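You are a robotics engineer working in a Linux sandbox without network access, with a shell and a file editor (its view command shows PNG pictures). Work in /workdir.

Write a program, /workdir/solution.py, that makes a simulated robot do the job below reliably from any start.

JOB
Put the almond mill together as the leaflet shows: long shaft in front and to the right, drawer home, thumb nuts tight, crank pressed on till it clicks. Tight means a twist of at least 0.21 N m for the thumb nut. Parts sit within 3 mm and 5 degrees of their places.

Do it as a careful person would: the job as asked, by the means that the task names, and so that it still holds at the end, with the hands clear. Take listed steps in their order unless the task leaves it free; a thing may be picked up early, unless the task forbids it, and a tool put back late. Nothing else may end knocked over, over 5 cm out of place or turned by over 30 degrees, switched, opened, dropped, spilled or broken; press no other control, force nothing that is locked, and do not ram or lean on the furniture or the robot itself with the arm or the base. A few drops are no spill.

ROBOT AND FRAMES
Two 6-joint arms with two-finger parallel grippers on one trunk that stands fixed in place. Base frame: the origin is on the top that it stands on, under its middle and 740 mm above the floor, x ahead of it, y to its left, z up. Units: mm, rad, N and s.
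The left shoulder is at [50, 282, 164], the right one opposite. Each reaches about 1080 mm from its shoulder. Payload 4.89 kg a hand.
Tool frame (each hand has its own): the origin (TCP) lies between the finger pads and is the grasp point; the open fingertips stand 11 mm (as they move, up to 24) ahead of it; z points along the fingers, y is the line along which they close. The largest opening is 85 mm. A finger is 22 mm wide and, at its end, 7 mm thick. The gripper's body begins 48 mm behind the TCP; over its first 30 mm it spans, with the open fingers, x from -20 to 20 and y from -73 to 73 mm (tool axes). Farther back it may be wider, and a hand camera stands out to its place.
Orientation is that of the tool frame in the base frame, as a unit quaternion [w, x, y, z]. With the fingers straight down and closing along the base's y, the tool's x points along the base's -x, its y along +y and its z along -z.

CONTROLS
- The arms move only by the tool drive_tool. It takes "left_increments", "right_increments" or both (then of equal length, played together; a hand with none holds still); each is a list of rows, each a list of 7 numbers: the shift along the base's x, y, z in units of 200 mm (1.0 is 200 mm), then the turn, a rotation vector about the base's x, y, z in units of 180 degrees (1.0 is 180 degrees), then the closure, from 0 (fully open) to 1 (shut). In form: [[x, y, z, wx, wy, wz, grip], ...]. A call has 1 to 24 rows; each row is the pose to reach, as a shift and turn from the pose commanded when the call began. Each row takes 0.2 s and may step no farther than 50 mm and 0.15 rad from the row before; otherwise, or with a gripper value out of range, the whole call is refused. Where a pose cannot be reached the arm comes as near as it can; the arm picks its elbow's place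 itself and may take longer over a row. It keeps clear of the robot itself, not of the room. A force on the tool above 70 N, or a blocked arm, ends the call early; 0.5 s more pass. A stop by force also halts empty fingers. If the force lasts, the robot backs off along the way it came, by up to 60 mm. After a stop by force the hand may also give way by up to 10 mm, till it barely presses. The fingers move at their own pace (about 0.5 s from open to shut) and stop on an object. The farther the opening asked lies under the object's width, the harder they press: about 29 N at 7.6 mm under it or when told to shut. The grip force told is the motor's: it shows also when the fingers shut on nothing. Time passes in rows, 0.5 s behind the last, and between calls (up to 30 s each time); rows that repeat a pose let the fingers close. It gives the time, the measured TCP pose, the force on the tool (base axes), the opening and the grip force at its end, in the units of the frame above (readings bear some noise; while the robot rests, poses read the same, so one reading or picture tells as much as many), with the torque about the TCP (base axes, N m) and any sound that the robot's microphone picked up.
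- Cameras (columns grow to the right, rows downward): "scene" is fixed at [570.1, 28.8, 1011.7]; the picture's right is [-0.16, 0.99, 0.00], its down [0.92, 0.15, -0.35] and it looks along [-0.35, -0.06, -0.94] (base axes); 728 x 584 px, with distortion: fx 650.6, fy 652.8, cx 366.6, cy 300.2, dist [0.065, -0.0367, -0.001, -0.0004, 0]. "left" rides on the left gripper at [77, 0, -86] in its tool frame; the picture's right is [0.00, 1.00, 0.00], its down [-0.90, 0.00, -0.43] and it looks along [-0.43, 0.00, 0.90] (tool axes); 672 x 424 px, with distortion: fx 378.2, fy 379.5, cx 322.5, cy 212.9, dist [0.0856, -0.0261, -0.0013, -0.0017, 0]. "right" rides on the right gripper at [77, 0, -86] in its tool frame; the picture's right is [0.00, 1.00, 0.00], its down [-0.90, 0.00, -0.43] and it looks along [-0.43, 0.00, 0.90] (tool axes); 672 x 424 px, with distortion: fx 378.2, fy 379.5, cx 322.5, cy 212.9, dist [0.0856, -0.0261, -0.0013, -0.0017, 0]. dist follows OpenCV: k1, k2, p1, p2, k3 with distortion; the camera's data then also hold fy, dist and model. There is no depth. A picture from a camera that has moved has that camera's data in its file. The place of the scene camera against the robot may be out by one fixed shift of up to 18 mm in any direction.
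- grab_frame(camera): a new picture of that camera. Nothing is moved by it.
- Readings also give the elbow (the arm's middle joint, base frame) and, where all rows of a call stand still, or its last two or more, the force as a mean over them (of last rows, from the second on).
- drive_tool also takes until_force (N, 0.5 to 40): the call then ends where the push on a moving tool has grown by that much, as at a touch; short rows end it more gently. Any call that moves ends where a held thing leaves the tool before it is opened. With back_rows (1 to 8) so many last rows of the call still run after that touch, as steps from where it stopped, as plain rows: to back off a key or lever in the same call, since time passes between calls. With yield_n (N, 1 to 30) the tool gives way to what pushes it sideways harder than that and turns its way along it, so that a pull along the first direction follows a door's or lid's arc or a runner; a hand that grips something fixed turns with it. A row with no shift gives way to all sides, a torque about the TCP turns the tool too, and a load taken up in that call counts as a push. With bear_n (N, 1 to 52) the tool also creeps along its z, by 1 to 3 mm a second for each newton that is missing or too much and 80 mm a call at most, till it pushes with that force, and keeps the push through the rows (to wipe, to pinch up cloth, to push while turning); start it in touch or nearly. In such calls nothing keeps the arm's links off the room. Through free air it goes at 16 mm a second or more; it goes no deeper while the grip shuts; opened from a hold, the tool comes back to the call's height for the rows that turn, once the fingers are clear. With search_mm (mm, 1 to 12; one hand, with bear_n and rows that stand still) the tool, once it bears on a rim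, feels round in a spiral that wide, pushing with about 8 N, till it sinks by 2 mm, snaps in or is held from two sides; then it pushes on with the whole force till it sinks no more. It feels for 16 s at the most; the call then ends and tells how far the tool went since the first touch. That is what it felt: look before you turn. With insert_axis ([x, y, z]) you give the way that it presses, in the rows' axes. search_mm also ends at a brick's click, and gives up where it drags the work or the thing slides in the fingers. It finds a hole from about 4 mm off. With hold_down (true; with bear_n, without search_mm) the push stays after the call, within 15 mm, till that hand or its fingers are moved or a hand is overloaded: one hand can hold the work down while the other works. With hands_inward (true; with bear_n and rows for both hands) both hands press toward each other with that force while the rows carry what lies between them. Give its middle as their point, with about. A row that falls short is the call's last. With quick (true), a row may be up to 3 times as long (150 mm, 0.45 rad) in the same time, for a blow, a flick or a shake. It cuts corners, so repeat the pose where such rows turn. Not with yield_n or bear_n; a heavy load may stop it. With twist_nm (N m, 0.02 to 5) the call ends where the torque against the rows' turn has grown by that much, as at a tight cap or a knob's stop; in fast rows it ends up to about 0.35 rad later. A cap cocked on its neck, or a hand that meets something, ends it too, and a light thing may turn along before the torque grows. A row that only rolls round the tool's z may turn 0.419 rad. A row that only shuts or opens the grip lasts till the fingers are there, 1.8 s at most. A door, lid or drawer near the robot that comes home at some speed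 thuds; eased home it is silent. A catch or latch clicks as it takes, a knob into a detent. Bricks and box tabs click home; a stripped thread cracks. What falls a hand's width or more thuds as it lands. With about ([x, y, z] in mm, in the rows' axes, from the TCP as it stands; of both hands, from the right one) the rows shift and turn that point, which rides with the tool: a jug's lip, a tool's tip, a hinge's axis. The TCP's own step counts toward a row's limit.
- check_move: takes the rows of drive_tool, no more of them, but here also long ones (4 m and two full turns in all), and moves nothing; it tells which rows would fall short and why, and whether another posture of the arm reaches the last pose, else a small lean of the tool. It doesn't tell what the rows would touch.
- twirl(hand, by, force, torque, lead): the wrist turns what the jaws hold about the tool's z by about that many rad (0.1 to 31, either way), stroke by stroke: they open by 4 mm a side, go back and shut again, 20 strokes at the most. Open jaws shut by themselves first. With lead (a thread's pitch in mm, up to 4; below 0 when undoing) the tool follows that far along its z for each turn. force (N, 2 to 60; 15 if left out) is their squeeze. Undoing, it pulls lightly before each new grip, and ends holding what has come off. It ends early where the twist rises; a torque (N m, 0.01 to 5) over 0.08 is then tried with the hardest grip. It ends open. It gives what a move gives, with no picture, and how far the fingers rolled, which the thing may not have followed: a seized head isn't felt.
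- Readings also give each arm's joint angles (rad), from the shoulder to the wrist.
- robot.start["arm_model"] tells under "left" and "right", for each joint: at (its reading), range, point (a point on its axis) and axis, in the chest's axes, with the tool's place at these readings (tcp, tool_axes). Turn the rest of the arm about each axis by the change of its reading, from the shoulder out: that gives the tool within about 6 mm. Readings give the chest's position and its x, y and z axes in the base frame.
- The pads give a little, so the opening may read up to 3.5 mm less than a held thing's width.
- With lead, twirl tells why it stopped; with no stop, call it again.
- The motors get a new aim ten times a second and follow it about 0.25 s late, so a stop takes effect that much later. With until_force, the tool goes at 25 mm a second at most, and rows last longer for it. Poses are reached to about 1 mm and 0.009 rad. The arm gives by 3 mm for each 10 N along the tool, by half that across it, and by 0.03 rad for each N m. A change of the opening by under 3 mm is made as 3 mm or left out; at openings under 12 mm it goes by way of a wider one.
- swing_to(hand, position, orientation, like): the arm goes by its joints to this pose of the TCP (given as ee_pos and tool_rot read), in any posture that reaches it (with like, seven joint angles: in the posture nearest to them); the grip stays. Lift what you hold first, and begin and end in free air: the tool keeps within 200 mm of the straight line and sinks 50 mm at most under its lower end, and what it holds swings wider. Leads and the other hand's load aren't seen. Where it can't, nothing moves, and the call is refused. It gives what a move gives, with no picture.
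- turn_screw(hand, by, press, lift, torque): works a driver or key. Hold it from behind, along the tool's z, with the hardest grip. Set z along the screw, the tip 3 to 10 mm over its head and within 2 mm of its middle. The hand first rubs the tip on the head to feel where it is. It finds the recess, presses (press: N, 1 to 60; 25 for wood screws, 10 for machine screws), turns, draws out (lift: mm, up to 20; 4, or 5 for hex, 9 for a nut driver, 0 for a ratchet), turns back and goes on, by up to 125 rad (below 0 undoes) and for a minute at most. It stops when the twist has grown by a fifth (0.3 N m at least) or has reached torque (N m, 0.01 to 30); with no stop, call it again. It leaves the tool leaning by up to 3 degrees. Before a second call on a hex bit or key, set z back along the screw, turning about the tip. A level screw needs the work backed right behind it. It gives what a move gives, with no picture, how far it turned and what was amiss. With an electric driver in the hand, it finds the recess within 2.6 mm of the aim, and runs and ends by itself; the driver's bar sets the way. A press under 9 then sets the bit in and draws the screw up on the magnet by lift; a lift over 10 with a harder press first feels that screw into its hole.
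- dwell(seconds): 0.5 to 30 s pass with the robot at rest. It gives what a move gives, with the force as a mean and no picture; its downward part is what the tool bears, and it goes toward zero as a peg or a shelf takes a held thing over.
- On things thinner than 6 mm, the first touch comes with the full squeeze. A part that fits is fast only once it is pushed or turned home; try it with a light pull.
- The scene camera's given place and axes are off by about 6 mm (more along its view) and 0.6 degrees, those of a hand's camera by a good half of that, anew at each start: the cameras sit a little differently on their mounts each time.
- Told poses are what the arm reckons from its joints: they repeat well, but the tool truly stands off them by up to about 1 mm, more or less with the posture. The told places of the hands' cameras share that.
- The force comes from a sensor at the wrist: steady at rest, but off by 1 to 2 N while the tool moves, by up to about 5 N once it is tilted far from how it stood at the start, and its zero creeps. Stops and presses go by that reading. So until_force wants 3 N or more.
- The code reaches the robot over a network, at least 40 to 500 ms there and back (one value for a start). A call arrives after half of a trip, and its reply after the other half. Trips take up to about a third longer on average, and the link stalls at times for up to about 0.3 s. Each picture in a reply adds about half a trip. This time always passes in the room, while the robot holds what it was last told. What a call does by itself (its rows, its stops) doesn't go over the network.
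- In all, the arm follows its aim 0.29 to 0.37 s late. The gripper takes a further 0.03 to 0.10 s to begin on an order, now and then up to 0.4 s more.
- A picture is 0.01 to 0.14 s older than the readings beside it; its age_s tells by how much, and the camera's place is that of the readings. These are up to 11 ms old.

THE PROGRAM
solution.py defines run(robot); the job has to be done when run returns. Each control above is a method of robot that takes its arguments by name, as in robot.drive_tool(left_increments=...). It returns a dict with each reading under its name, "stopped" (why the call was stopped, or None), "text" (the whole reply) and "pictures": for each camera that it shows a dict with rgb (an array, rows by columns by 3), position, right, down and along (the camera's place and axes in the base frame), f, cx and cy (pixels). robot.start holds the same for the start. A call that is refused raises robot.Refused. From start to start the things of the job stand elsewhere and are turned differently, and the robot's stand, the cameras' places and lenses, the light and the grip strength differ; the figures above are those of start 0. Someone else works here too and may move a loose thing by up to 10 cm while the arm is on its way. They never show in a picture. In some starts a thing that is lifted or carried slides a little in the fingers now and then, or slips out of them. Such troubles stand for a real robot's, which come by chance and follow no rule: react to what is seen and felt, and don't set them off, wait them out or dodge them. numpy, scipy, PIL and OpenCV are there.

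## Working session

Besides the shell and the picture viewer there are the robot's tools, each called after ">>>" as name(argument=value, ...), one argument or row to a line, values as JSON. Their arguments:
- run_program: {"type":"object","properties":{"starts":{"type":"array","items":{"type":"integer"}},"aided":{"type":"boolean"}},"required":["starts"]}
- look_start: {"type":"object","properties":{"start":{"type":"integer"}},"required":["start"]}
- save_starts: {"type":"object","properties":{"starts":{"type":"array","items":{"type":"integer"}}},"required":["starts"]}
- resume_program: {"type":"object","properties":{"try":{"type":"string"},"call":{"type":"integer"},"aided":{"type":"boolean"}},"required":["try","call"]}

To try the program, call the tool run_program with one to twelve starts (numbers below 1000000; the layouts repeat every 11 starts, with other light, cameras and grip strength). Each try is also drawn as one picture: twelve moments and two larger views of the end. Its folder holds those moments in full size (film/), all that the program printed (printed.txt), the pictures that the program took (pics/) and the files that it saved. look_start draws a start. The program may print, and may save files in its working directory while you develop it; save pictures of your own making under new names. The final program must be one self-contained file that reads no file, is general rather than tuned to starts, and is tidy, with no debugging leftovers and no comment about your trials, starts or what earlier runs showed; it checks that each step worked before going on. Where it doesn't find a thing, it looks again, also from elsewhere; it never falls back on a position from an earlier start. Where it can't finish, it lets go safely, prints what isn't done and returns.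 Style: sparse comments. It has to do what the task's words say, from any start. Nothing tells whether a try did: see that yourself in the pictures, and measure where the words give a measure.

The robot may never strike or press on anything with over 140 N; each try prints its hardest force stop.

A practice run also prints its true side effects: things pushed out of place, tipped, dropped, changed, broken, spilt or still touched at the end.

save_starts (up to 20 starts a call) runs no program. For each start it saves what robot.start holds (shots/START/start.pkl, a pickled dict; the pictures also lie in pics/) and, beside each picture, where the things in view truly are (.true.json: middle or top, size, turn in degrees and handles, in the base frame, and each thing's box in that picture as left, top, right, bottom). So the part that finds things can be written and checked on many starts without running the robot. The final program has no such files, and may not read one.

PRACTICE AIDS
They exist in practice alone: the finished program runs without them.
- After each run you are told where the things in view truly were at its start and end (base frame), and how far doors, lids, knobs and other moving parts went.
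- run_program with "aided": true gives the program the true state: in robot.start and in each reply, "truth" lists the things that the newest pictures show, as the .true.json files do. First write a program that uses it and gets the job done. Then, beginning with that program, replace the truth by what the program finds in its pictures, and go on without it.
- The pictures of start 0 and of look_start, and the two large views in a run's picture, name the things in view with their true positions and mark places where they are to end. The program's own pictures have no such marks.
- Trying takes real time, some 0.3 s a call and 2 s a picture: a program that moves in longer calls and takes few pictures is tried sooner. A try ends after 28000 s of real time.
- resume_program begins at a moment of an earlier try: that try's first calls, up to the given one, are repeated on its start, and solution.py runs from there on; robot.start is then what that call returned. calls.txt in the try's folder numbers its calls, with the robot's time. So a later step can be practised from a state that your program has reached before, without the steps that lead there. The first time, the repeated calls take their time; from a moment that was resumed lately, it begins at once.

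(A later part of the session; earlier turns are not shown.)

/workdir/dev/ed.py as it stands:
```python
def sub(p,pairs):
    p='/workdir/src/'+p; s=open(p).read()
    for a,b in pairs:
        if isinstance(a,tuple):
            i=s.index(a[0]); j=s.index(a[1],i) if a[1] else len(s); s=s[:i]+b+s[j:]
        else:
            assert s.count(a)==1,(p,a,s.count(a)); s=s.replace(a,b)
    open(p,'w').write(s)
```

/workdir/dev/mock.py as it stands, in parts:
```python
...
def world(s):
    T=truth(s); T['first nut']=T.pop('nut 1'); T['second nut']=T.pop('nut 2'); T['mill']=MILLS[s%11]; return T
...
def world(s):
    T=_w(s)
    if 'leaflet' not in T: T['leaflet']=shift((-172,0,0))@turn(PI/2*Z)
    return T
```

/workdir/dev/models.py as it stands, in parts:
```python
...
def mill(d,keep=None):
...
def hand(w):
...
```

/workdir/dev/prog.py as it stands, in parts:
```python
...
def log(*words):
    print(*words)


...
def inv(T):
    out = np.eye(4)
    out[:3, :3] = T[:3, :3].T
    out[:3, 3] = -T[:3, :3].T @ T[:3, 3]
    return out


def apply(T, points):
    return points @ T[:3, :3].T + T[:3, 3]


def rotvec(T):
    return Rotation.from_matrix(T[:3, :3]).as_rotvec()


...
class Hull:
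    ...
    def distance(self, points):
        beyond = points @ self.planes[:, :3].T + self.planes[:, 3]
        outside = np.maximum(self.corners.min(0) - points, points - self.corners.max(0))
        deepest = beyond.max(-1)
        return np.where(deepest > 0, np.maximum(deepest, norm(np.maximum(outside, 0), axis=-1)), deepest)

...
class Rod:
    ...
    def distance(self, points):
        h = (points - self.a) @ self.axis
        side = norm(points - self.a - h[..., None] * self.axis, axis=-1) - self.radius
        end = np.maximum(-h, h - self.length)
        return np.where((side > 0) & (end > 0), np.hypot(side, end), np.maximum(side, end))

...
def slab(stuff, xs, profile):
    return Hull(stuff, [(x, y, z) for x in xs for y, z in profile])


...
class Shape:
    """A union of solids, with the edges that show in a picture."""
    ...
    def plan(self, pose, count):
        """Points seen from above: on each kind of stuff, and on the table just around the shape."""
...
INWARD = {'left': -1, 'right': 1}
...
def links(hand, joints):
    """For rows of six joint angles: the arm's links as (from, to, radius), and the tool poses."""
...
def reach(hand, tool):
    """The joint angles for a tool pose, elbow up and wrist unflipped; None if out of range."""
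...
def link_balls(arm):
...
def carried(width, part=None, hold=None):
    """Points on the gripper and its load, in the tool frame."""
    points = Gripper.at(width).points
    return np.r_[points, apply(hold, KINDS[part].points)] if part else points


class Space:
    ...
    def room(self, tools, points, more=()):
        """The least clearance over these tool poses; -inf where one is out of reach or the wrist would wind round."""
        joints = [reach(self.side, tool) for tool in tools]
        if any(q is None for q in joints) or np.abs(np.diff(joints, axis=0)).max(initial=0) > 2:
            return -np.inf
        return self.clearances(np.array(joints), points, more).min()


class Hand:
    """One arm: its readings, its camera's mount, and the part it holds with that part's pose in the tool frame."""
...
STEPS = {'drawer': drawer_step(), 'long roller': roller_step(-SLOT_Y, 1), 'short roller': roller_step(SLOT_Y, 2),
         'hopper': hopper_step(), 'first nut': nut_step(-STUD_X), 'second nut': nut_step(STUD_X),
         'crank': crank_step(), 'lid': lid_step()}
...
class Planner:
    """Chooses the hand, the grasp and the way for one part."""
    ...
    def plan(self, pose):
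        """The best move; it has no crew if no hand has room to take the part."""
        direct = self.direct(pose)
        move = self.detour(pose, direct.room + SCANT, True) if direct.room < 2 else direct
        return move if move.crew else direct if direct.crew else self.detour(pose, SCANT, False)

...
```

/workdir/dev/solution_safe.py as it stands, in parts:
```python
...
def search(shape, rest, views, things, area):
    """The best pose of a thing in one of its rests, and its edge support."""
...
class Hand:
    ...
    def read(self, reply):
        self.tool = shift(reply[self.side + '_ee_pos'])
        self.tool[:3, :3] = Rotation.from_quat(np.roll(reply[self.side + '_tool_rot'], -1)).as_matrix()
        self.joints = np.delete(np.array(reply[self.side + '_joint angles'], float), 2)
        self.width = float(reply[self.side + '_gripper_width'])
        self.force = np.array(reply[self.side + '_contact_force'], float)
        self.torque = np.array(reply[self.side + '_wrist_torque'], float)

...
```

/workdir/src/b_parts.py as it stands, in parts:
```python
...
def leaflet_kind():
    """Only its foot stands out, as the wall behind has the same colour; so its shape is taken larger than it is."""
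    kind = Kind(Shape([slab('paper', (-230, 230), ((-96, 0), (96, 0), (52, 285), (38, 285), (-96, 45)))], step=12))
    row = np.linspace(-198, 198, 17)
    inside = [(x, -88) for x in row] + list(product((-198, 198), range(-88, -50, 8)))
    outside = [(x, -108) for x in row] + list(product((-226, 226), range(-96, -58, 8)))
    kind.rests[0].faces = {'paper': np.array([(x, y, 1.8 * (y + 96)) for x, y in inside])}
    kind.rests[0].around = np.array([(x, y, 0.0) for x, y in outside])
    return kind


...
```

View /workdir/start0/pics/000_scene.png

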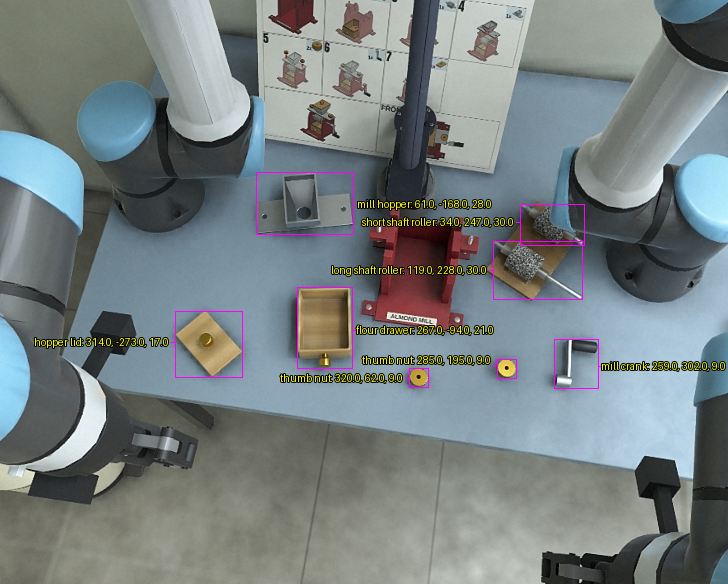

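```bash
cd /workdir && cat dev/mock.py | head -60; cat > /tmp/t.py <<'EOF'
import sys; sys.path.insert(0,'/workdir/dev')
from mock import *
import prog
hands=[Hand(s) for s in INWARD]
true=Shape([slab('paper', (-210, 210), ((-96, 0), (96, 0), (52, 265)))], step=12)
for s in (0,3):
    W=world(s); mill=W['mill']; L=W['leaflet']; print(s,'mill',mill[:3,3].round(),'leaflet',L[:3,3].round(),np.degrees(rotvec(L)).round())
    for name,step in STEPS.items():
        m=Planner(name,W,hands,[]).plan(W[name])
        side=m.crew.hand.side
        out=[]
        for tag,tool in (('pick',W[name]@m.grasp.tool),('seat',(mill@m.seat if m.seat is not None else m.spot)@m.grasp.tool)):
            q=reach(side,tool); arm,_=links(side,q)
            d=[]
            for l in arm[2:]:
                b,r=link_balls([l]); d.append(int((true.distance(apply(inv(L),b[0]))-r).min()))
            d.append(int(true.distance(apply(inv(L)@tool,carried(50))).min()))
            out.append((tag,d))
        print(' ',name,side,out)
        W[name]=mill@step.home
EOF
OMP_NUM_THREADS=1 timeout 400 python3 /tmp/t.py
```

```text
import sys; sys.path.insert(0,'/workdir/dev')
from data import *
class Mock:
    Refused=RuntimeError
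    def __init__(s,start):
        s.start=pickle.load(open(f'/workdir/shots/{start}/start.pkl','rb')); s.r={k:v for k,v in s.start.items() if k not in('pictures','truth')}; s.r['stopped']=None; s.rows=0; s.calls=0
    def drive_tool(s,**a):
        s.calls+=1
        for h in INWARD:
            rows=a.get(h+'_increments')
            if not rows: continue
            assert len(rows)<=24
            T0=tool_of(s.r,h); P=T0
            for r in rows:
                T=turn(np.array(r[3:6])*PI)@T0; T[:3,3]=T0[:3,3]+200*np.array(r[:3]); d,an=gap(P,T); assert d<=50 and an<=.15,(d,an); P=T; s.rows+=1
            q=reach(h,P); s.r=dict(s.r); s.r[h+'_ee_pos']=P[:3,3]; s.r[h+'_tool_rot']=np.roll(Rotation.from_matrix(P[:3,:3]).as_quat(),1); s.r[h+'_joint angles']=np.insert(q,2,0); s.r[h+'_gripper_width']=max(85*(1-rows[-1][6]),3)
        return s.r
MILLS=pickle.load(open('/workdir/dev/mills.pkl','rb'))
def world(s):
    T=truth(s); T['first nut']=T.pop('nut 1'); T['second nut']=T.pop('nut 2'); T['mill']=MILLS[s%11]; return T
_w=world
def world(s):
    T=_w(s)
    if 'leaflet' not in T: T['leaflet']=shift((-172,0,0))@turn(PI/2*Z)
    return T
0 mill [133.  40.  -0.] leaflet [-166.  -61.    0.] [ 0.  0. 88.]
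  drawer right [('pick', [46, 70, 266, 350, 281, 269, 276, 230]), ('seat', [28, 49, 255, 327, 222, 216, 186, 137])]
  long roller left [('pick', [92, 121, 315, 284, 264, 254, 219, 155]), ('seat', [126, 151, 335, 332, 280, 270, 267, 215])]
  short roller left [('pick', [91, 120, 300, 331, 291, 289, 179, 108]), ('seat', [157, 178, 361, 313, 211, 203, 205, 149])]
  hopper right [('pick', [23, 46, 321, 250, 146, 139, 139, 83]), ('seat', [30, 51, 278, 360, 268, 262, 256, 200])]
  first nut left [('pick', [93, 117, 301, 392, 355, 341, 362, 324]), ('seat', [144, 166, 329, 348, 291, 283, 268, 217])]
  second nut left [('pick', [87, 116, 292, 317, 310, 293, 328, 289]), ('seat', [119, 144, 363, 305, 273, 262, 264, 213])]
  crank left [('pick', [124, 139, 267, 299, 325, 314, 335, 282]), ('seat', [86, 116, 298, 345, 393, 386, 302, 220])]
  lid right [('pick', [130, 148, 250, 281, 351, 334, 373, 332]), ('seat', [20, 48, 277, 354, 321, 314, 291, 245])]
3 mill [133.  39.  -0.] leaflet [-172.    0.    0.] [ 0.  0. 90.]
  drawer right [('pick', [46, 71, 274, 380, 327, 315, 327, 281]), ('seat', [92, 98, 264, 332, 228, 221, 195, 146])]
  long roller left [('pick', [85, 106, 258, 271, 308, 296, 267, 208]), ('seat', [63, 88, 301, 339, 291, 281, 275, 224])]
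  short roller left [('pick', [85, 105, 266, 288, 311, 305, 219, 135]), ('seat', [76, 100, 313, 333, 259, 251, 235, 206])]
  hopper right [('pick', [77, 100, 355, 261, 166, 158, 142, 90]), ('seat', [81, 104, 296, 359, 310, 302, 283, 232])]
  first nut right [('pick', [53, 77, 279, 311, 241, 226, 253, 208]), ('seat', [81, 104, 295, 360, 310, 304, 272, 225])]
  second nut left [('pick', [59, 82, 301, 395, 348, 334, 354, 314]), ('seat', [55, 82, 321, 301, 286, 275, 275, 223])]
  crank left [('pick', [119, 136, 275, 321, 345, 328, 367, 316]), ('seat', [70, 92, 274, 312, 373, 364, 304, 232])]
  lid right [('pick', [75, 97, 273, 314, 316, 302, 315, 268]), ('seat', [101, 122, 311, 353, 271, 265, 269, 211])]
```

```bash
cd /workdir && python3 - <<'EOF'
import sys; sys.path.insert(0,'dev')
from ed import sub
sub('b_parts.py',[("so its shape is taken larger than it is.","so its face is given some extra room."),("slab('paper', (-230, 230), ((-96, 0), (96, 0), (52, 285), (38, 285), (-96, 45)))","slab('paper', (-210, 210), ((-96, 0), (96, 0), (52, 280), (42, 280), (-96, 35)))")])
EOF
python3 dev/build.py;  (OMP_NUM_THREADS=1 timeout 560 python3 dev/routes.py "[0,1,2,3,4]" > /tmp/r1.txt 2>&1 &) ; OMP_NUM_THREADS=1 timeout 560 python3 dev/routes.py "[5,7,8,9,10]" > /tmp/r2.txt 2>&1; sleep 30; cat /tmp/r1.txt /tmp/r2.txt
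```

```text
0 |dr |lo |sh |ho |fi |se |cr |li 
1 |dr |lo |sh |ho carry=8s |fi carry=9s |se |cr away@10 away=35s |li carry=8s 
2 |dr |lo |sh |ho |fi carry=23s |se |cr away@10 away=34s |li carry=9s 
3 |dr |lo |sh |ho |fi |se |cr |li 
5 |dr |lo |sh |ho |fi |se |cr detour carry=9s |li 
7 |dr |lo |sh |ho |fi |se |cr |li carry=8s 
8 |dr |lo |sh |ho |fi |se |cr detour |li 
9 |dr |lo |sh |ho |fi |se |cr detour |li 
10 |dr |lo |sh |ho |fi |se |cr away@10 away=22s |li 
```

```bash
cd /workdir && cat dev/driver_plain.py && cp dev/driver_plain.py solution.py
```

```text
import sys; sys.path.insert(0,'/workdir/dev')
from harness import full
def run(robot):
    full(robot)
```

>>> run_program(
  starts=[67,68,69,70,71,72,73,74,75,76,77],
)

```text
start 67: the program ran to its end; ended at 846 s after 434 calls; force stops 0; side effects: none; picture: runs/053_start67/film.png
truly, at the start (base frame, mm): flour drawer middle [88.0, 171.0, 21.0], turned -90.0 degrees; short shaft roller middle [278.0, -147.0, 30.0], turned -10.0 degrees; long shaft roller middle [191.0, -152.0, 30.0], turned 4.0 degrees; mill hopper middle [290.0, 158.0, 28.0], turned -155.0 degrees; thumb nut middle [-2.0, -77.0, 9.0], turned -88.0 degrees; thumb nut middle [47.0, -84.0, 9.0], turned -101.0 degrees; mill crank middle [62.0, -278.0, 9.0], turned -21.0 degrees; leaflet middle [499.0, 94.0, 133.0], turned -91.0 degrees; roller rest middle [237.0, -138.0, 7.0], turned -102.0 degrees
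truly, at the end (base frame, mm): flour drawer middle [205.0, 11.0, 29.0], turned -90.0 degrees; long shaft roller middle [192.0, -13.0, 98.0], turned -180.0 degrees; mill hopper middle [215.0, 10.0, 153.0], turned 90.0 degrees; hopper lid middle [215.0, 9.0, 191.0], turned 89.0 degrees; thumb nut middle [215.0, -58.0, 137.0], turned 154.0 degrees; thumb nut middle [215.0, 78.0, 137.0], turned 140.0 degrees; mill crank middle [191.0, -110.0, 68.0], turned 180.0 degrees; leaflet middle [499.0, 94.0, 133.0], turned -91.0 degrees; roller rest middle [237.0, -138.0, 7.0], turned -102.0 degrees; gun barrel middle [280.0, -580.0, 45.0], turned -90.0 degrees
The almond mill is together.

start 68: the program ran to its end; ended at 1015 s after 438 calls; force stops 0; side effects: none; picture: runs/053_start68/film.png
truly, at the start (base frame, mm): flour drawer middle [34.0, 133.0, 21.0], turned -97.0 degrees; short shaft roller middle [322.0, -226.0, 30.0], turned 6.0 degrees; long shaft roller middle [241.0, -257.0, 30.0], turned 21.0 degrees; mill hopper middle [288.0, 217.0, 28.0], turned -125.0 degrees; hopper lid middle [128.0, 292.0, 17.0], turned 161.0 degrees; thumb nut middle [173.0, -90.0, 9.0], turned -73.0 degrees; thumb nut middle [3.0, -131.0, 9.0], turned -32.0 degrees; mill crank middle [60.0, -288.0, 9.0], turned -28.0 degrees; leaflet middle [502.0, 28.0, 133.0], turned -85.0 degrees
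truly, at the end (base frame, mm): flour drawer middle [205.0, 11.0, 29.0], turned -90.0 degrees; short shaft roller middle [237.0, 11.0, 98.0], turned 180.0 degrees; long shaft roller middle [192.0, -12.0, 98.0], turned -180.0 degrees; mill hopper middle [216.0, 10.0, 153.0], turned 90.0 degrees; hopper lid middle [216.0, 10.0, 191.0], turned -90.0 degrees; thumb nut middle [215.0, 78.0, 137.0], turned 172.0 degrees; thumb nut middle [215.0, -58.0, 137.0], turned -155.0 degrees; mill crank middle [191.0, -109.0, 68.0], turned 180.0 degrees; roller rest middle [281.0, -230.0, 7.0], turned -85.0 degrees; gun barrel middle [280.0, -580.0, 45.0], turned -90.0 degrees; round nozzle middle [175.0, -524.0, 22.0], turned -90.0 degrees; leaflet middle [502.0, 28.0, 133.0], turned -85.0 degrees; nozzle block middle [175.0, -560.0, 11.0], turned -90.0 degrees; star nozzle middle [175.0, -596.0, 22.0], turned -90.0 degrees
The almond mill is together.

start 69: the program ran to its end; ended at 855 s after 427 calls; force stops 0; side effects: none; picture: runs/053_start69/film.png
truly, at the start (base frame, mm): flour drawer middle [315.0, -81.0, 21.0], turned 80.0 degrees; short shaft roller middle [61.0, 232.0, 30.0], turned 171.0 degrees; long shaft roller middle [148.0, 241.0, 30.0], turned -174.0 degrees; mill hopper middle [41.0, -168.0, 28.0], turned 104.0 degrees; hopper lid middle [243.0, -233.0, 17.0], turned -13.0 degrees; thumb nut middle [187.0, -78.0, 9.0], turned 29.0 degrees; thumb nut middle [300.0, 84.0, 9.0], turned -28.0 degrees; mill crank middle [316.0, 263.0, 9.0], turned 167.0 degrees
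truly, at the end (base frame, mm): flour drawer middle [145.0, 39.0, 29.0], turned 90.0 degrees; short shaft roller middle [112.0, 40.0, 98.0], turned 0.0 degrees; long shaft roller middle [158.0, 62.0, 98.0], turned 0.0 degrees; mill hopper middle [135.0, 40.0, 153.0], turned 90.0 degrees; hopper lid middle [135.0, 39.0, 191.0], turned 90.0 degrees; thumb nut middle [135.0, -28.0, 137.0], turned -148.0 degrees; thumb nut middle [135.0, 108.0, 137.0], turned 37.0 degrees; mill crank middle [159.0, 159.0, 68.0], turned -1.0 degrees; roller rest middle [103.0, 225.0, 7.0], turned 80.0 degrees; round nozzle middle [175.0, 574.0, 22.0], turned 90.0 degrees
The almond mill is together.

start 70: the program ran to its end; ended at 957 s after 472 calls; force stops 0; side effects: none; picture: runs/053_start70/film.png
truly, at the start (base frame, mm): flour drawer middle [45.0, 130.0, 21.0], turned -60.0 degrees; short shaft roller middle [250.0, -199.0, 30.0], turned 2.0 degrees; long shaft roller middle [166.0, -224.0, 30.0], turned 17.0 degrees; mill hopper middle [226.0, 232.0, 28.0], turned -116.0 degrees; hopper lid middle [23.0, 293.0, 17.0], turned -127.0 degrees; thumb nut middle [91.0, -115.0, 9.0], turned -64.0 degrees; thumb nut middle [37.0, -125.0, 9.0], turned -57.0 degrees; mill crank middle [19.0, -271.0, 9.0], turned -30.0 degrees; leaflet middle [440.0, 22.0, 133.0], turned -96.0 degrees; roller rest middle [208.0, -200.0, 7.0], turned -89.0 degrees
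truly, at the end (base frame, mm): flour drawer middle [155.0, 11.0, 29.0], turned -90.0 degrees; long shaft roller middle [142.0, -12.0, 98.0], turned 180.0 degrees; mill hopper middle [166.0, 10.0, 153.0], turned 90.0 degrees; hopper lid middle [166.0, 10.0, 191.0], turned 90.0 degrees; thumb nut middle [165.0, 78.0, 137.0], turned 178.0 degrees; thumb nut middle [165.0, -58.0, 137.0], turned -69.0 degrees; mill crank middle [142.0, -109.0, 68.0], turned 2.0 degrees; roller rest middle [208.0, -200.0, 7.0], turned -89.0 degrees; leaflet middle [440.0, 22.0, 133.0], turned -96.0 degrees; gun barrel middle [230.0, -580.0, 45.0], turned -90.0 degrees
Trying again: the second nut slipped out of the hand.
The almond mill is together.

start 71: the program ran to its end; ended at 881 s after 452 calls; force stops 0; side effects: none; picture: runs/053_start71/film.png
truly, at the start (base frame, mm): flour drawer middle [239.0, 114.0, 21.0], turned -14.0 degrees; short shaft roller middle [309.0, -210.0, 30.0], turned 5.0 degrees; long shaft roller middle [226.0, -238.0, 30.0], turned 19.0 degrees; mill hopper middle [261.0, 325.0, 28.0], turned 65.0 degrees; hopper lid middle [17.0, 255.0, 17.0], turned -5.0 degrees; thumb nut middle [128.0, -162.0, 9.0], turned -61.0 degrees; thumb nut middle [14.0, -177.0, 9.0], turned -88.0 degrees; leaflet middle [507.0, -31.0, 133.0], turned -88.0 degrees; roller rest middle [267.0, -213.0, 7.0], turned -87.0 degrees
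truly, at the end (base frame, mm): flour drawer middle [205.0, -39.0, 29.0], turned -90.0 degrees; short shaft roller middle [237.0, -40.0, 98.0], turned 0.0 degrees; long shaft roller middle [192.0, -62.0, 98.0], turned 180.0 degrees; mill hopper middle [214.0, -41.0, 153.0], turned -90.0 degrees; hopper lid middle [213.0, -42.0, 191.0], turned -90.0 degrees; thumb nut middle [215.0, 28.0, 137.0], turned -179.0 degrees; thumb nut middle [215.0, -108.0, 137.0], turned -84.0 degrees; mill crank middle [193.0, -159.0, 68.0], turned 0.0 degrees; roller rest middle [267.0, -213.0, 7.0], turned -87.0 degrees; leaflet middle [507.0, -31.0, 133.0], turned -88.0 degrees; round nozzle middle [175.0, -574.0, 22.0], turned -90.0 degrees; gun barrel middle [280.0, -630.0, 45.0], turned -90.0 degrees
The almond mill is together.

start 72: the program ran to its end; ended at 1022 s after 469 calls; force stops 0; side effects: none; picture: runs/053_start72/film.png
truly, at the start (base frame, mm): flour drawer middle [34.0, 127.0, 21.0], turned -92.0 degrees; short shaft roller middle [271.0, -194.0, 30.0], turned -3.0 degrees; long shaft roller middle [185.0, -211.0, 30.0], turned 12.0 degrees; mill hopper middle [341.0, 305.0, 28.0], turned 138.0 degrees; hopper lid middle [84.0, 261.0, 17.0], turned 86.0 degrees; thumb nut middle [164.0, -49.0, 9.0], turned -115.0 degrees; thumb nut middle [80.0, -150.0, 9.0], turned -122.0 degrees; mill crank middle [66.0, -246.0, 9.0], turned 1.0 degrees; leaflet middle [449.0, -38.0, 133.0], turned -92.0 degrees; roller rest middle [229.0, -191.0, 7.0], turned -94.0 degrees
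truly, at the end (base frame, mm): flour drawer middle [205.0, 61.0, 29.0], turned -90.0 degrees; short shaft roller middle [237.0, 60.0, 98.0], turned -1.0 degrees; long shaft roller middle [192.0, 37.0, 98.0], turned -180.0 degrees; mill hopper middle [215.0, 60.0, 153.0], turned -90.0 degrees; hopper lid middle [215.0, 60.0, 191.0], turned 90.0 degrees; thumb nut middle [215.0, -8.0, 137.0], turned 156.0 degrees; thumb nut middle [215.0, 128.0, 137.0], turned 121.0 degrees; mill crank middle [191.0, -60.0, 68.0], turned 179.0 degrees; roller rest middle [229.0, -191.0, 7.0], turned -94.0 degrees; gun barrel middle [280.0, -530.0, 45.0], turned -90.0 degrees; round nozzle middle [175.0, -474.0, 22.0], turned -90.0 degrees; leaflet middle [449.0, -38.0, 133.0], turned -92.0 degrees; nozzle block middle [175.0, -510.0, 11.0], turned -90.0 degrees; star nozzle middle [175.0, -546.0, 22.0], turned -90.0 degrees
Trying again: the left arm has no free way.
Trying again: the left arm has no free way.
The almond mill is together.

start 73: the program ran to its end; ended at 834 s after 430 calls; force stops 0; side effects: none; picture: runs/053_start73/film.png
truly, at the start (base frame, mm): flour drawer middle [61.0, 141.0, 21.0], turned -58.0 degrees; short shaft roller middle [311.0, -146.0, 30.0], turned -10.0 degrees; long shaft roller middle [224.0, -153.0, 30.0], turned 5.0 degrees; mill hopper middle [281.0, 166.0, 28.0], turned -63.0 degrees; hopper lid middle [44.0, 260.0, 17.0], turned 97.0 degrees; thumb nut middle [52.0, -66.0, 9.0], turned 72.0 degrees; thumb nut middle [116.0, -118.0, 9.0], turned 142.0 degrees; mill crank middle [125.0, -297.0, 9.0], turned 13.0 degrees; leaflet middle [498.0, -49.0, 133.0], turned -85.0 degrees; roller rest middle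 [270.0, -138.0, 7.0], turned -101.0 degrees
truly, at the end (base frame, mm): flour drawer middle [205.0, 11.0, 29.0], turned -90.0 degrees; long shaft roller middle [192.0, -13.0, 98.0], turned -180.0 degrees; mill hopper middle [215.0, 9.0, 153.0], turned 90.0 degrees; hopper lid middle [215.0, 9.0, 191.0], turned 90.0 degrees; thumb nut middle [215.0, 78.0, 137.0], turned 18.0 degrees; thumb nut middle [215.0, -58.0, 137.0], turned 29.0 degrees; mill crank middle [193.0, -110.0, 68.0], turned 1.0 degrees; roller rest middle [270.0, -138.0, 7.0], turned -101.0 degrees; leaflet middle [498.0, -49.0, 133.0], turned -85.0 degrees; gun barrel middle [280.0, -580.0, 45.0], turned -90.0 degrees; round nozzle middle [175.0, -524.0, 22.0], turned -90.0 degrees; nozzle block middle [175.0, -560.0, 11.0], turned -90.0 degrees; star nozzle middle [175.0, -596.0, 22.0], turned -90.0 degrees
The almond mill is together.

start 74: the program ran to its end; ended at 972 s after 488 calls; force stops 0; side effects: none; picture: runs/053_start74/film.png
truly, at the start (base frame, mm): flour drawer middle [110.0, 135.0, 21.0], turned -79.0 degrees; short shaft roller middle [332.0, -192.0, 30.0], turned -2.0 degrees; long shaft roller middle [247.0, -210.0, 30.0], turned 13.0 degrees; mill hopper middle [274.0, 242.0, 28.0], turned 84.0 degrees; hopper lid middle [100.0, 297.0, 17.0], turned 31.0 degrees; thumb nut middle [147.0, -224.0, 9.0], turned -22.0 degrees; thumb nut middle [103.0, -103.0, 9.0], turned 102.0 degrees; mill crank middle [140.0, -305.0, 9.0], turned -26.0 degrees; leaflet middle [515.0, 70.0, 133.0], turned -91.0 degrees; roller rest middle [290.0, -189.0, 7.0], turned -93.0 degrees
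truly, at the end (base frame, mm): flour drawer middle [205.0, 10.0, 29.0], turned -90.0 degrees; short shaft roller middle [237.0, 10.0, 98.0], turned -1.0 degrees; long shaft roller middle [192.0, -12.0, 98.0], turned 0.0 degrees; mill hopper middle [215.0, 9.0, 153.0], turned -90.0 degrees; hopper lid middle [215.0, 9.0, 191.0], turned -90.0 degrees; thumb nut middle [215.0, 78.0, 137.0], turned -139.0 degrees; thumb nut middle [215.0, -58.0, 137.0], turned -14.0 degrees; mill crank middle [193.0, -109.0, 68.0], turned 0.0 degrees; roller rest middle [290.0, -189.0, 7.0], turned -93.0 degrees; leaflet middle [515.0, 70.0, 133.0], turned -91.0 degrees; gun barrel middle [280.0, -580.0, 45.0], turned -90.0 degrees; round nozzle middle [175.0, -524.0, 22.0], turned -90.0 degrees; nozzle block middle [175.0, -560.0, 11.0], turned -90.0 degrees; star nozzle middle [175.0, -596.0, 22.0], turned -90.0 degrees
Trying again: the drawer is not where it was.
Trying again: the hopper slipped out of the hand.
Trying again: the crank slipped out of the hand.
The almond mill is together.

start 75: the program ran to its end; ended at 990 s after 493 calls; force stops 0; side effects: none; picture: runs/053_start75/film.png
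truly, at the start (base frame, mm): flour drawer middle [48.0, 173.0, 21.0], turned -93.0 degrees; short shaft roller middle [310.0, -240.0, 30.0], turned -7.0 degrees; long shaft roller middle [224.0, -251.0, 30.0], turned 8.0 degrees; mill hopper middle [297.0, 191.0, 28.0], turned 61.0 degrees; hopper lid middle [124.0, 294.0, 17.0], turned 168.0 degrees; thumb nut middle [130.0, -172.0, 9.0], turned 19.0 degrees; thumb nut middle [186.0, -133.0, 9.0], turned -78.0 degrees; mill crank middle [84.0, -274.0, 9.0], turned -4.0 degrees; leaflet middle [499.0, 14.0, 133.0], turned -87.0 degrees
truly, at the end (base frame, mm): flour drawer middle [205.0, 11.0, 29.0], turned -90.0 degrees; long shaft roller middle [192.0, -12.0, 98.0], turned -180.0 degrees; mill hopper middle [215.0, 10.0, 153.0], turned -90.0 degrees; hopper lid middle [215.0, 10.0, 191.0], turned 90.0 degrees; thumb nut middle [215.0, -58.0, 137.0], turned -101.0 degrees; thumb nut middle [215.0, 78.0, 137.0], turned 162.0 degrees; mill crank middle [192.0, -109.0, 68.0], turned 180.0 degrees; roller rest middle [269.0, -234.0, 7.0], turned -98.0 degrees; gun barrel middle [280.0, -580.0, 45.0], turned -90.0 degrees; round nozzle middle [175.0, -524.0, 22.0], turned -90.0 degrees; leaflet middle [499.0, 14.0, 133.0], turned -87.0 degrees; nozzle block middle [175.0, -560.0, 11.0], turned -90.0 degrees; star nozzle middle [175.0, -596.0, 22.0], turned -90.0 degrees
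Trying again: the fingers missed the second nut.
Trying again: the crank slipped out of the hand.
The almond mill is together.

start 76: the program ran to its end; ended at 1013 s after 469 calls; force stops 0; side effects: none; picture: runs/053_start76/film.png
truly, at the start (base frame, mm): flour drawer middle [63.0, 124.0, 21.0], turned -67.0 degrees; short shaft roller middle [309.0, -141.0, 30.0], turned -5.0 degrees; long shaft roller middle [223.0, -154.0, 30.0], turned 9.0 degrees; mill hopper middle [300.0, 169.0, 28.0], turned 141.0 degrees; hopper lid middle [114.0, 271.0, 17.0], turned -148.0 degrees; thumb nut middle [52.0, -61.0, 9.0], turned -99.0 degrees; thumb nut middle [118.0, -121.0, 9.0], turned -77.0 degrees; mill crank middle [74.0, -263.0, 9.0], turned -29.0 degrees; leaflet middle [527.0, 53.0, 133.0], turned -89.0 degrees; roller rest middle [267.0, -136.0, 7.0], turned -96.0 degrees
truly, at the end (base frame, mm): flour drawer middle [205.0, 10.0, 29.0], turned -90.0 degrees; short shaft roller middle [237.0, 10.0, 98.0], turned -1.0 degrees; long shaft roller middle [192.0, -12.0, 98.0], turned -180.0 degrees; mill hopper middle [215.0, 10.0, 153.0], turned -90.0 degrees; hopper lid middle [215.0, 10.0, 191.0], turned 90.0 degrees; thumb nut middle [215.0, -58.0, 137.0], turned 145.0 degrees; thumb nut middle [215.0, 78.0, 137.0], turned 167.0 degrees; mill crank middle [192.0, -109.0, 68.0], turned 179.0 degrees; roller rest middle [267.0, -136.0, 7.0], turned -96.0 degrees; gun barrel middle [280.0, -580.0, 45.0], turned -90.0 degrees; round nozzle middle [175.0, -524.0, 22.0], turned -90.0 degrees; leaflet middle [527.0, 53.0, 133.0], turned -89.0 degrees; nozzle block middle [175.0, -560.0, 11.0], turned -90.0 degrees; star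 nozzle middle [175.0, -596.0, 22.0], turned -90.0 degrees
Trying again: the drawer slipped out of the hand.
The almond mill is together.

start 77: the program ran to its end; ended at 802 s after 419 calls; force stops 0; side effects: none; picture: runs/053_start77/film.png
truly, at the start (base frame, mm): flour drawer middle [267.0, -94.0, 21.0], turned 100.0 degrees; short shaft roller middle [34.0, 247.0, 30.0], turned 153.0 degrees; long shaft roller middle [119.0, 228.0, 30.0], turned 167.0 degrees; mill hopper middle [61.0, -168.0, 28.0], turned 105.0 degrees; hopper lid middle [314.0, -273.0, 17.0], turned 142.0 degrees; thumb nut middle [320.0, 62.0, 9.0], turned 126.0 degrees; thumb nut middle [285.0, 195.0, 9.0], turned 103.0 degrees; mill crank middle [259.0, 302.0, 9.0], turned -179.0 degrees
truly, at the end (base frame, mm): flour drawer middle [145.0, 39.0, 29.0], turned 90.0 degrees; short shaft roller middle [112.0, 40.0, 98.0], turned 0.0 degrees; long shaft roller middle [158.0, 62.0, 98.0], turned 0.0 degrees; mill hopper middle [136.0, 41.0, 153.0], turned 90.0 degrees; hopper lid middle [135.0, 41.0, 191.0], turned 91.0 degrees; thumb nut middle [135.0, -28.0, 137.0], turned -169.0 degrees; thumb nut middle [135.0, 108.0, 137.0], turned 173.0 degrees; mill crank middle [157.0, 159.0, 68.0], turned -179.0 degrees; roller rest middle [71.0, 227.0, 7.0], turned 62.0 degrees; round nozzle middle [175.0, 574.0, 22.0], turned 90.0 degrees
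The almond mill is together.
```

```bash
cd /workdir && cp dev/solution_safe.py solution.py; for s in 67 68 69 70 71 72 73 74 75 76 77; do echo "== $s"; python3 - <<EOF
import re
L=open('runs/053_start$s/log.txt').read().splitlines()
pulls=[];cur=[];strokes=0;stiff=0;out=[]
for l in L:
    if ' stroke ' in l:
        strokes+=1; stiff+='True' in l
    if ' pull ' in l: cur.append(float(l.split('pull')[1].split()[0]))
    if re.search(r'check (first|second) nut',l):
        out.append(f"nut strokes {strokes} stiff {stiff} pull {max(cur) if cur else None} | "+l.split('check')[1].strip()); cur=[];strokes=stiff=0
    elif ' check ' in ' '+l: out.append(l.split('check')[1].strip())
    if 'press' in l and ('snap' in l or 'click' in l): out.append('press '+l.split('press')[1][:25]+' '+l[-45:])
print('\n'.join(out))
EOF
done 2>&1 | cut -c1-150
```

```text
== 67
drawer [-0.85 -0.64 -0.09] [-0.28 -0.65 -0.09] 0.74
long roller [ 0.04 -0.23 -0.12] [-0.    0.44 -0.1 ] 0.85
short roller [ 0.1   0.03 -0.2 ] [-0.   -0.57  0.28] 0.88
hopper [0.27 0.22 0.53] [-0.04 -0.13 -0.06] 0.84
nut strokes 20 stiff 1 pull 0.41 | first nut [-0.25  0.13 -0.16] [1.07 0.7  0.  ] 0.8
nut strokes 22 stiff 2 pull 0.34 | second nut [ 1.16  0.22 -0.09] [ 0.8  -4.64  0.  ] 0.86
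press  4.5 12.0 1.2 [  0.7 -13. 0.7 -13.9   0.8] [ 0.07  0.14 -0.19] 5.6 snap
crank [-0.28  0.59 -1.23] [-122.98    0.1     0.08] 0.88
lid [ 0.56 -1.03 -1.14] [ 0.63  0.63 -0.54] 0.79
== 68
drawer [-0.58 -0.7  -0.02] [-0.38 -1.37 -0.09] 0.74
long roller [ 0.01 -0.32 -0.25] [ 0.    0.21 -0.07] 0.79
short roller [-0.38  0.01  0.45] [-0.   -1.09  0.28] 0.68
hopper [-0.03  0.56  0.92] [ 0.03 -0.17 -0.17] 0.68
nut strokes 20 stiff 1 pull 0.36 | first nut [ 0.32 -0.44  0.24] [-2.83 -1.12 -0.  ] 0.72
nut strokes 20 stiff 1 pull 0.37 | second nut [ 1.02 -0.42 -0.38] [-2.38 -4.43  0.  ] 0.83
press  4.5 9.1 1.2 [  3.3 -23.  3.3 -23.   -6.3] [-0.19 -0.7   0.38] 5.5 snap
crank [-0.68  0.36 -1.46] [-122.1    -0.13    0.35] 0.73
lid [ 0.87  0.35 -0.76] [ 0.25  0.58 -0.03] 0.71
== 69
drawer [-0.12 -0.84  0.18] [-0.14 -0.85  0.31] 0.82
long roller [-0.51 -0.28  0.03] [-0.    0.07 -0.  ] 0.85
short roller [-0.06  0.4   0.12] [0.   0.09 0.22] 0.88
hopper [-0.12 -0.42  1.01] [0.07 0.06 0.1 ] 0.85
nut strokes 20 stiff 1 pull 0.34 | first nut [0.18 0.36 0.42] [ 2.22 -1.63  0.  ] 0.84
nut strokes 20 stiff 1 pull 0.32 | second nut [ 0.69 -0.46 -0.9 ] [-2.08 -3.12 -0.  ] 0.84
press  7.5 22.0 1.8 [-0.6 22.   [-0.6 22.   2. ] [ 0.59 -0.22  0.03] 5.7 snap
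crank [-0.59  0.12  0.38] [-123.25    0.1    -0.47] 0.72
lid [-0.48  0.54 -0.4 ] [-0.27 -0.12  0.46] 0.73
== 70
drawer [-0.53 -0.69  0.1 ] [-0.33 -0.93 -0.08] 0.77
long roller [-0.29 -0.1  -0.01] [ 0.    0.11 -0.09] 0.89
short roller [ 0.74 -0.18 -0.16] [-0.   -0.73  0.16] 0.87
hopper [0.42 0.69 0.89] [-0.02 -0.24 -0.32] 0.77
nut strokes 21 stiff 1 pull 0.34 | first nut [ 0.39 -0.13 -0.4 ] [ 0.7  -4.31 -0.  ] 0.8
nut strokes 20 stiff 1 pull 0.33 | second nut [ 0.81 -0.25 -0.12] [-1.35 -3.97  0.  ] 0.85
press  6.0 18.1 1.8 [ -0.7 -18. 0.7 -18.1   7.6] [-0.07  0.27 -0.18] 5.8 snap
crank [-0.39 -0.03 -0.17] [-118.81    1.23   -0.57] 0.7
lid [-8.51 -0.15  6.31] [-1.77  5.08 -1.4 ] 0.71
lid [-10.11   0.82   5.27] [-0.65  9.17 -0.59] 0.64
lid [-1.35 -0.19  0.87] [0.45 3.13 0.29] 0.82
== 71
drawer [-0.13 -0.84 -0.12] [ 0.38 -0.7  -0.05] 0.8
long roller [ 0.11  0.17 -0.27] [ 0.    0.25 -0.48] 0.89
short roller [ 0.35 -0.41  0.09] [-0.    0.18  0.28] 0.86
hopper [ 0.91 -1.03  0.93] [-0.17 -0.09  0.19] 0.8
nut strokes 20 stiff 1 pull 0.31 | first nut [ 0.67 -0.11  0.56] [ 0.17 -3.79 -0.  ] 0.75
nut strokes 20 stiff 1 pull 0.29 | second nut [ 0.63 -0.05  0.04] [-0.94 -3.35 -0.  ] 0.84
press  7.5 28.5 1.5 [  1.6 -29. 1.6 -29.3  -2.2] [ 0.66 -0.1  -0.48] 5.6 snap
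crank [-0.74 -0.65 -0.53] [-27.83   0.09   0.12] 0.87
lid [ 0.49 -0.41 -0.46] [-0.26 -0.35  0.15] 0.78
== 72
drawer [-0.56 -0.96  0.19] [-0.36 -0.62  0.05] 0.78
long roller [-0.15  0.74  0.21] [-0.   -1.34  0.39] 0.67
short roller [-0.22 -0.05  1.03] [ 0.   -0.32 -0.07] 0.76
hopper [ 0.35 -0.16  0.85] [-0.23 -0.11  0.3 ] 0.72
nut strokes 20 stiff 1 pull 0.38 | first nut [-0.31  0.05  0.89] [-0.68 -0.46  0.  ] 0.69
nut strokes 20 stiff 1 pull 0.33 | second nut [ 1.12 -0.29 -0.2 ] [-1.98 -4.97  0.  ] 0.85
press  6.0 16.9 1.4 [  2.4 -19. [  2.4 -19.6   3.4] [0.05 0.15 0.12] 5.5 snap
crank [ 0.36 -0.39  1.47] [-122.91    0.23    0.46] 0.65
lid [-0.    0.29 -1.68] [1.93 0.51 0.5 ] 0.84
== 73
drawer [-0.2  -0.65  0.44] [-0.21 -1.41 -0.08] 0.75
long roller [-0.5   0.32 -0.39] [-0.    0.47  0.04] 0.86
short roller [0.36 0.14 0.22] [-0.   -0.76  1.  ] 0.82
hopper [0.85 0.21 1.42] [ 0.03 -0.41 -0.1 ] 0.72
nut strokes 20 stiff 1 pull 0.37 | first nut [-0.07 -0.56 -0.06] [-3.38 -0.66 -0.  ] 0.8
nut strokes 20 stiff 1 pull 0.32 | second nut [ 0.9  -0.17 -0.02] [-1.32 -4.04 -0.  ] 0.87
press  6.0 15.0 2.1 [  1.8 -17. 1.8 -17.   -1. ] [-0.34  0.06 -0.06] 5.5 snap
crank [-0.47  0.33  0.53] [-133.8     0.23   -0.72] 0.66
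lid [ 0.91 -0.24  0.23] [-0.18  0.21  0.01] 0.75
== 74
drawer [ 0.39 -0.7  -0.09] [-0.3  -0.56 -0.24] 0.65
long roller [-0.05 -0.25  0.24] [-0.   -0.04  0.  ] 0.79
short roller [ 0.34 -0.15  0.14] [-0.   -0.89  0.46] 0.79
hopper [ 0.45 -0.4   1.1 ] [ 0.16 -0.13 -0.1 ] 0.77
nut strokes 20 stiff 1 pull 0.32 | first nut [0.42 0.02 0.18] [ 0.63 -3.34  0.  ] 0.74
nut strokes 20 stiff 1 pull 0.36 | second nut [ 0.91 -0.53  0.03] [-2.48 -4.23  0.  ] 0.8
press  7.5 21.3 1.7 [  2.1 -23. 2.1 -23.1   3.5] [-0.25 -0.32 -0.25] 5.8 snap
crank [-0.27  0.61  2.59] [75.75  0.13  0.06] 0.56
crank [-0.41  0.27 -0.04] [76.15  0.52  0.13] 0.57
lid [ 0.41  0.08 -0.41] [-0.14 -0.2  -0.28] 0.71
== 75
drawer [-0.1  -0.53 -0.07] [-0.17 -1.11 -0.27] 0.67
long roller [ 0.15  0.17 -0.05] [ 0.    0.28 -0.55] 0.74
short roller [ 0.18 -0.14 -0.05] [ 0.   -0.88  0.39] 0.75
hopper [0.03 0.11 0.9 ] [-0.04 -0.06  0.06] 0.79
nut strokes 20 stiff 1 pull 0.27 | first nut [ 0.02 -0.47 -0.62] [-3.43 -0.13  0.  ] 0.8
nut strokes 20 stiff 1 pull 0.33 | second nut [ 0.91 -0.66  0.06] [-2.81 -5.    0.  ] 0.76
press  6.0 16.5 1.8 [  2.9 -17. 2.9 -17.7   0.2] [-0.39  0.06 -0.03] 5.5 snap
crank [-0.22 -0.24  0.59] [-121.23   -0.06    0.05] 0.73
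lid [ 0.47 -0.94 -0.4 ] [0.11 0.08 0.06] 0.65
== 76
drawer [ 0.71 -0.61 -0.05] [-0.27 -0.28 -0.32] 0.67
long roller [-0.74  0.53 -0.39] [-0.    0.48 -0.37] 0.84
short roller [ 0.31 -0.12  0.07] [-0.   -0.67  0.3 ] 0.84
hopper [0.17 0.52 1.21] [ 0.09 -0.06  0.07] 0.81
nut strokes 20 stiff 1 pull 0.33 | first nut [0.54 0.41 0.04] [ 2.5  -4.13 -0.  ] 0.77
nut strokes 20 stiff 1 pull 0.38 | second nut [ 1.07 -0.47  0.75] [-1.54 -4.93  0.  ] 0.9
press  4.5 12.4 1.6 [ -0.2 -14. 0.2 -14.7   2. ] [-0.1   0.08 -0.05] 5.7 snap
crank [-0.67  0.64 -1.05] [-120.7     0.15    0.36] 0.86
lid [-0.57 -0.8  -0.59] [ 0.1  -0.53 -0.28] 0.78
== 77
drawer [-0.16 -0.88  0.31] [-0.04 -0.72  0.24] 0.82
long roller [ 0.63 -0.18 -0.3 ] [0.   0.04 0.61] 0.82
short roller [ 0.   -0.02  0.29] [ 0.   -0.38  0.15] 0.84
hopper [ 0.65 -0.9   0.55] [-0.02 -0.01  0.04] 0.78
nut strokes 20 stiff 1 pull 0.32 | first nut [ 1.24 -0.29  0.91] [-1.11 -5.39 -0.  ] 0.78
nut strokes 20 stiff 1 pull 0.32 | second nut [ 0.77 -0.21 -0.28] [-1.64 -3.77  0.  ] 0.85
press  6.0 16.0 2.0 [-2.2 18.3  [-2.2 18.3  0.3] [ 0.1  -0.32  0.14] 5.6 snap
crank [-0.25 -0.13 -0.45] [-118.67   -0.05    0.06] 0.73
lid [ 0.22  0.53 -0.6 ] [ 0.17 -0.25  0.75] 0.71
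```

View /workdir/runs/053_start74/film.png

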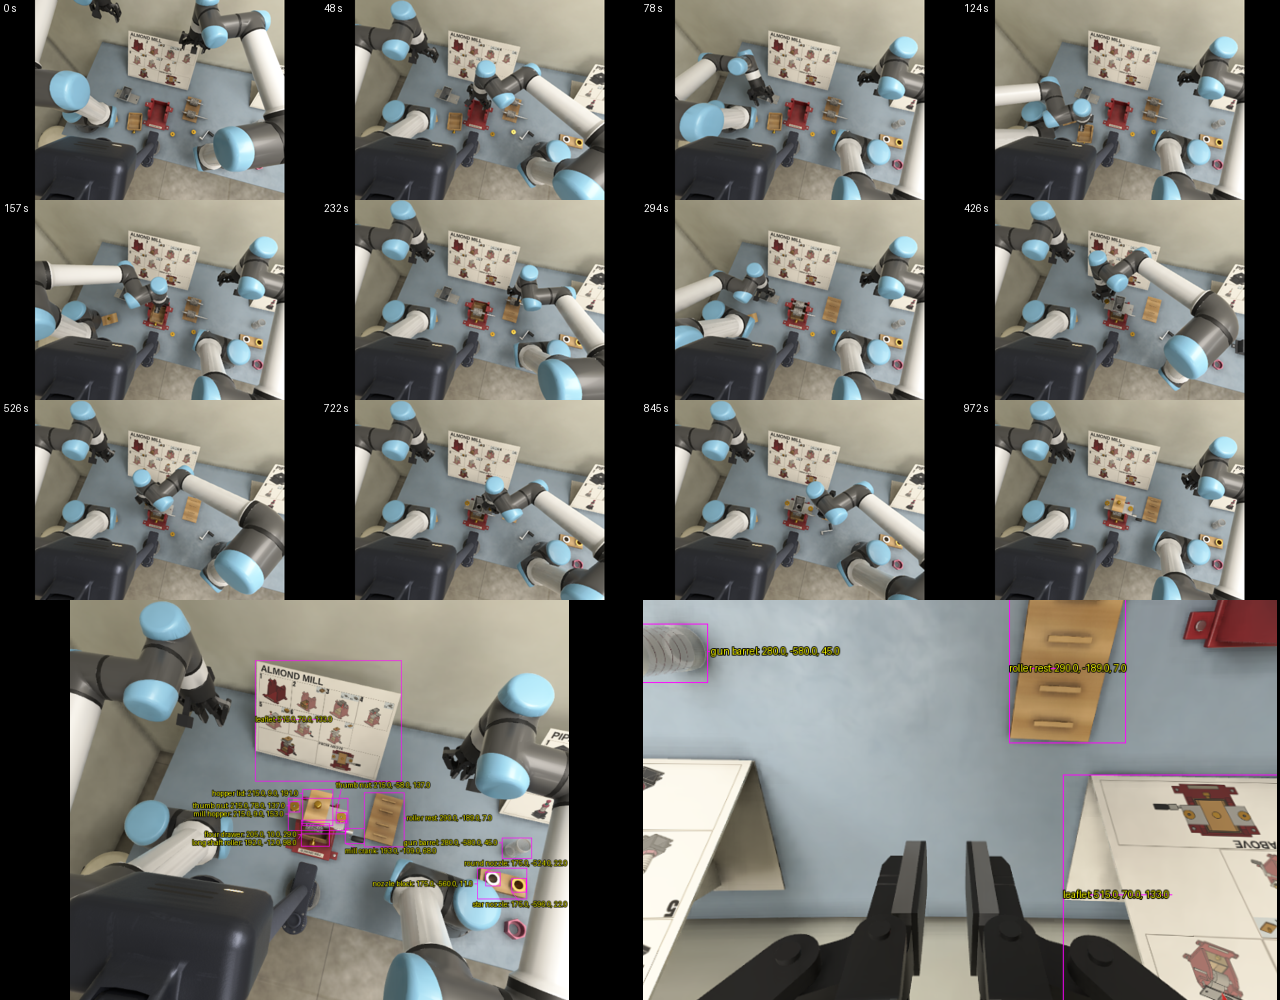

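```bash
cd /workdir && grep -n "plan lid" -A48 runs/053_start70/log.txt | cut -c1-150 | head -75; echo; grep -n "pull" runs/053_start75/log.txt | cut -c1-90
```

```text
187: 420 plan lid left [ 330. -310.  330.] room 5.0 lean 30 30
188- 424 glance lid 32.6 [ 0.88  2.41 -1.68] 0.4 0.65
189- 428 glance lid 19.5 [ 0.16  1.48 -0.03] 0.5 0.48
190- 428 lift aside [-15.   -25.98   0.  ]
191- 432   held [-0.17 -0.87 -0.06] [-0.15 -0.17 -0.15] 0.48 0.71
192- 432   mill [-1.96 -0.61 -0.26] 0.8
193- 432   base [0.65 0.85 0.59] [ 0.    0.1  -0.11] 0.73
194- 434   held [0.03 0.04 0.37] [0.15 0.18 0.25] 0.71 0.68
195- 434   mill [-1.87 -0.52 -0.45] 0.83
196- 434   base [0.68 0.86 0.54] [ 0.    0.09 -0.17] 0.72
197- 438   [438] extra {'the left tool went since the first touch': [4.1, 4.3, -3.4]}
198- 438 seat lid short 1.2 [-4.93  4.94  1.22] [-1.8 -0.9 10.1]
199- 441   mill [-1.71 -0.67 -0.32] 0.86
200- 441   base [ 0.74 -0.21 -0.04] [ 0.   -0.02 -0.13] 0.55
201- 443   mill [-1.91 -0.33 -0.55] 0.86
202- 443   base [0.65 0.88 0.2 ] [-0.   -0.01 -0.05] 0.76
203- 445   mill [-0.7   0.69 -0.46] 0.87
204- 445   base [0.4  0.29 0.23] [ 0.   -0.   -0.05] 0.81
205- 445 check lid [-8.51 -0.15  6.31] [-1.77  5.08 -1.4 ] 0.71
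206- 448   mill [-1.06  0.3  -0.05] 0.86
207- 448   base [0.33 0.95 0.16] [-0.   -0.01 -0.14] 0.86
208- 448 check lid [-10.11   0.82   5.27] [-0.65  9.17 -0.59] 0.64
209: 448 plan lid left [ 330. -310.  330.] room 5.0 lean 6 15
210- 451 glance lid 33.6 [-1.49 -1.58 -1.76] 0.2 0.85
211- 455 glance lid 19.5 [-1.77 -0.05 -0.11] 0.5 0.71
212- 458   held [-0.52  0.12 -0.16] [-0.14  0.88  0.2 ] 0.71 0.67
213- 458   mill [-1.52 -0.13 -0.34] 0.8
214- 458   base [0.57 0.34 0.51] [ 0.    0.15 -0.29] 0.9
215- 460   held [0.27 0.29 0.19] [-0.01  0.19 -0.01] 0.67 0.66
216- 460   mill [-1.33  0.11 -0.46] 0.76
217- 460   base [0.68 0.42 0.48] [ 0.    0.14 -0.33] 0.91
218- 463 seat lid short -0.4 [ 1.2  -0.12 -0.37] [-0.5 -4.7  1.6]
219- 466   mill [-1.62 -0.04 -0.28] 0.82
220- 466   base [0.54 0.53 0.28] [ 0.    0.07 -0.07] 0.86
221- 468   mill [-1.73 -0.02 -0.27] 0.87
222- 468   base [0.74 0.28 0.36] [ 0.    0.   -0.06] 0.84
223- 470   mill [-0.25 -0.07 -0.24] 0.63
224- 470   base [0.52 0.9  0.12] [ 0.   -0.02 -0.39] 0.88
225- 470 check lid [-1.35 -0.19  0.87] [0.45 3.13 0.29] 0.82
226- 470 == state lid call 470 t 946.4
227- 472 PRINT The almond mill is together.

105: 246   pull 0.08 [-0.3  0.2  0.3]
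106: 247   pull 0.1 [0.3 0.6 0.3]
107: 248   pull 0.06 [-0.4 -0.4  0.8]
108: 249   pull 0.02 [ 0.1 -0.4  0.4]
109: 250   pull 0.01 [0.1 0.1 1.1]
110: 251   pull 0.06 [-0.5 -0.3 -0.4]
111: 252   pull 0.08 [-0.5  0.2  0.4]
112: 253   pull 0.17 [-1.3  0.8  1.7]
113: 254   pull 0.1 [-0.2  0.4 -0.2]
114: 255   pull 0.27 [-0.6  0.1  1.5]
115: 256   pull 0.1 [-0.1 -0.5  0.4]
116: 257   pull 0.24 [ 0.1 -1.1  0.1]
161: 395   pull 0.17 [ 0.7 -0.2 -0.8]
162: 396   pull 0.09 [ 0.   0.5 -0.6]
163: 397   pull 0.19 [ 0.7  0.1 -0.8]
164: 398   pull 0.26 [ 0.  -0.1 -0.9]
165: 399   pull 0.26 [ 0.4  0.8 -0.8]
166: 400   pull 0.25 [ 0.3 -0.4  0. ]
167: 401   pull 0.29 [ 0.8  0.  -0.2]
168: 402   pull 0.33 [-0.6 -0.1 -0.1]
```

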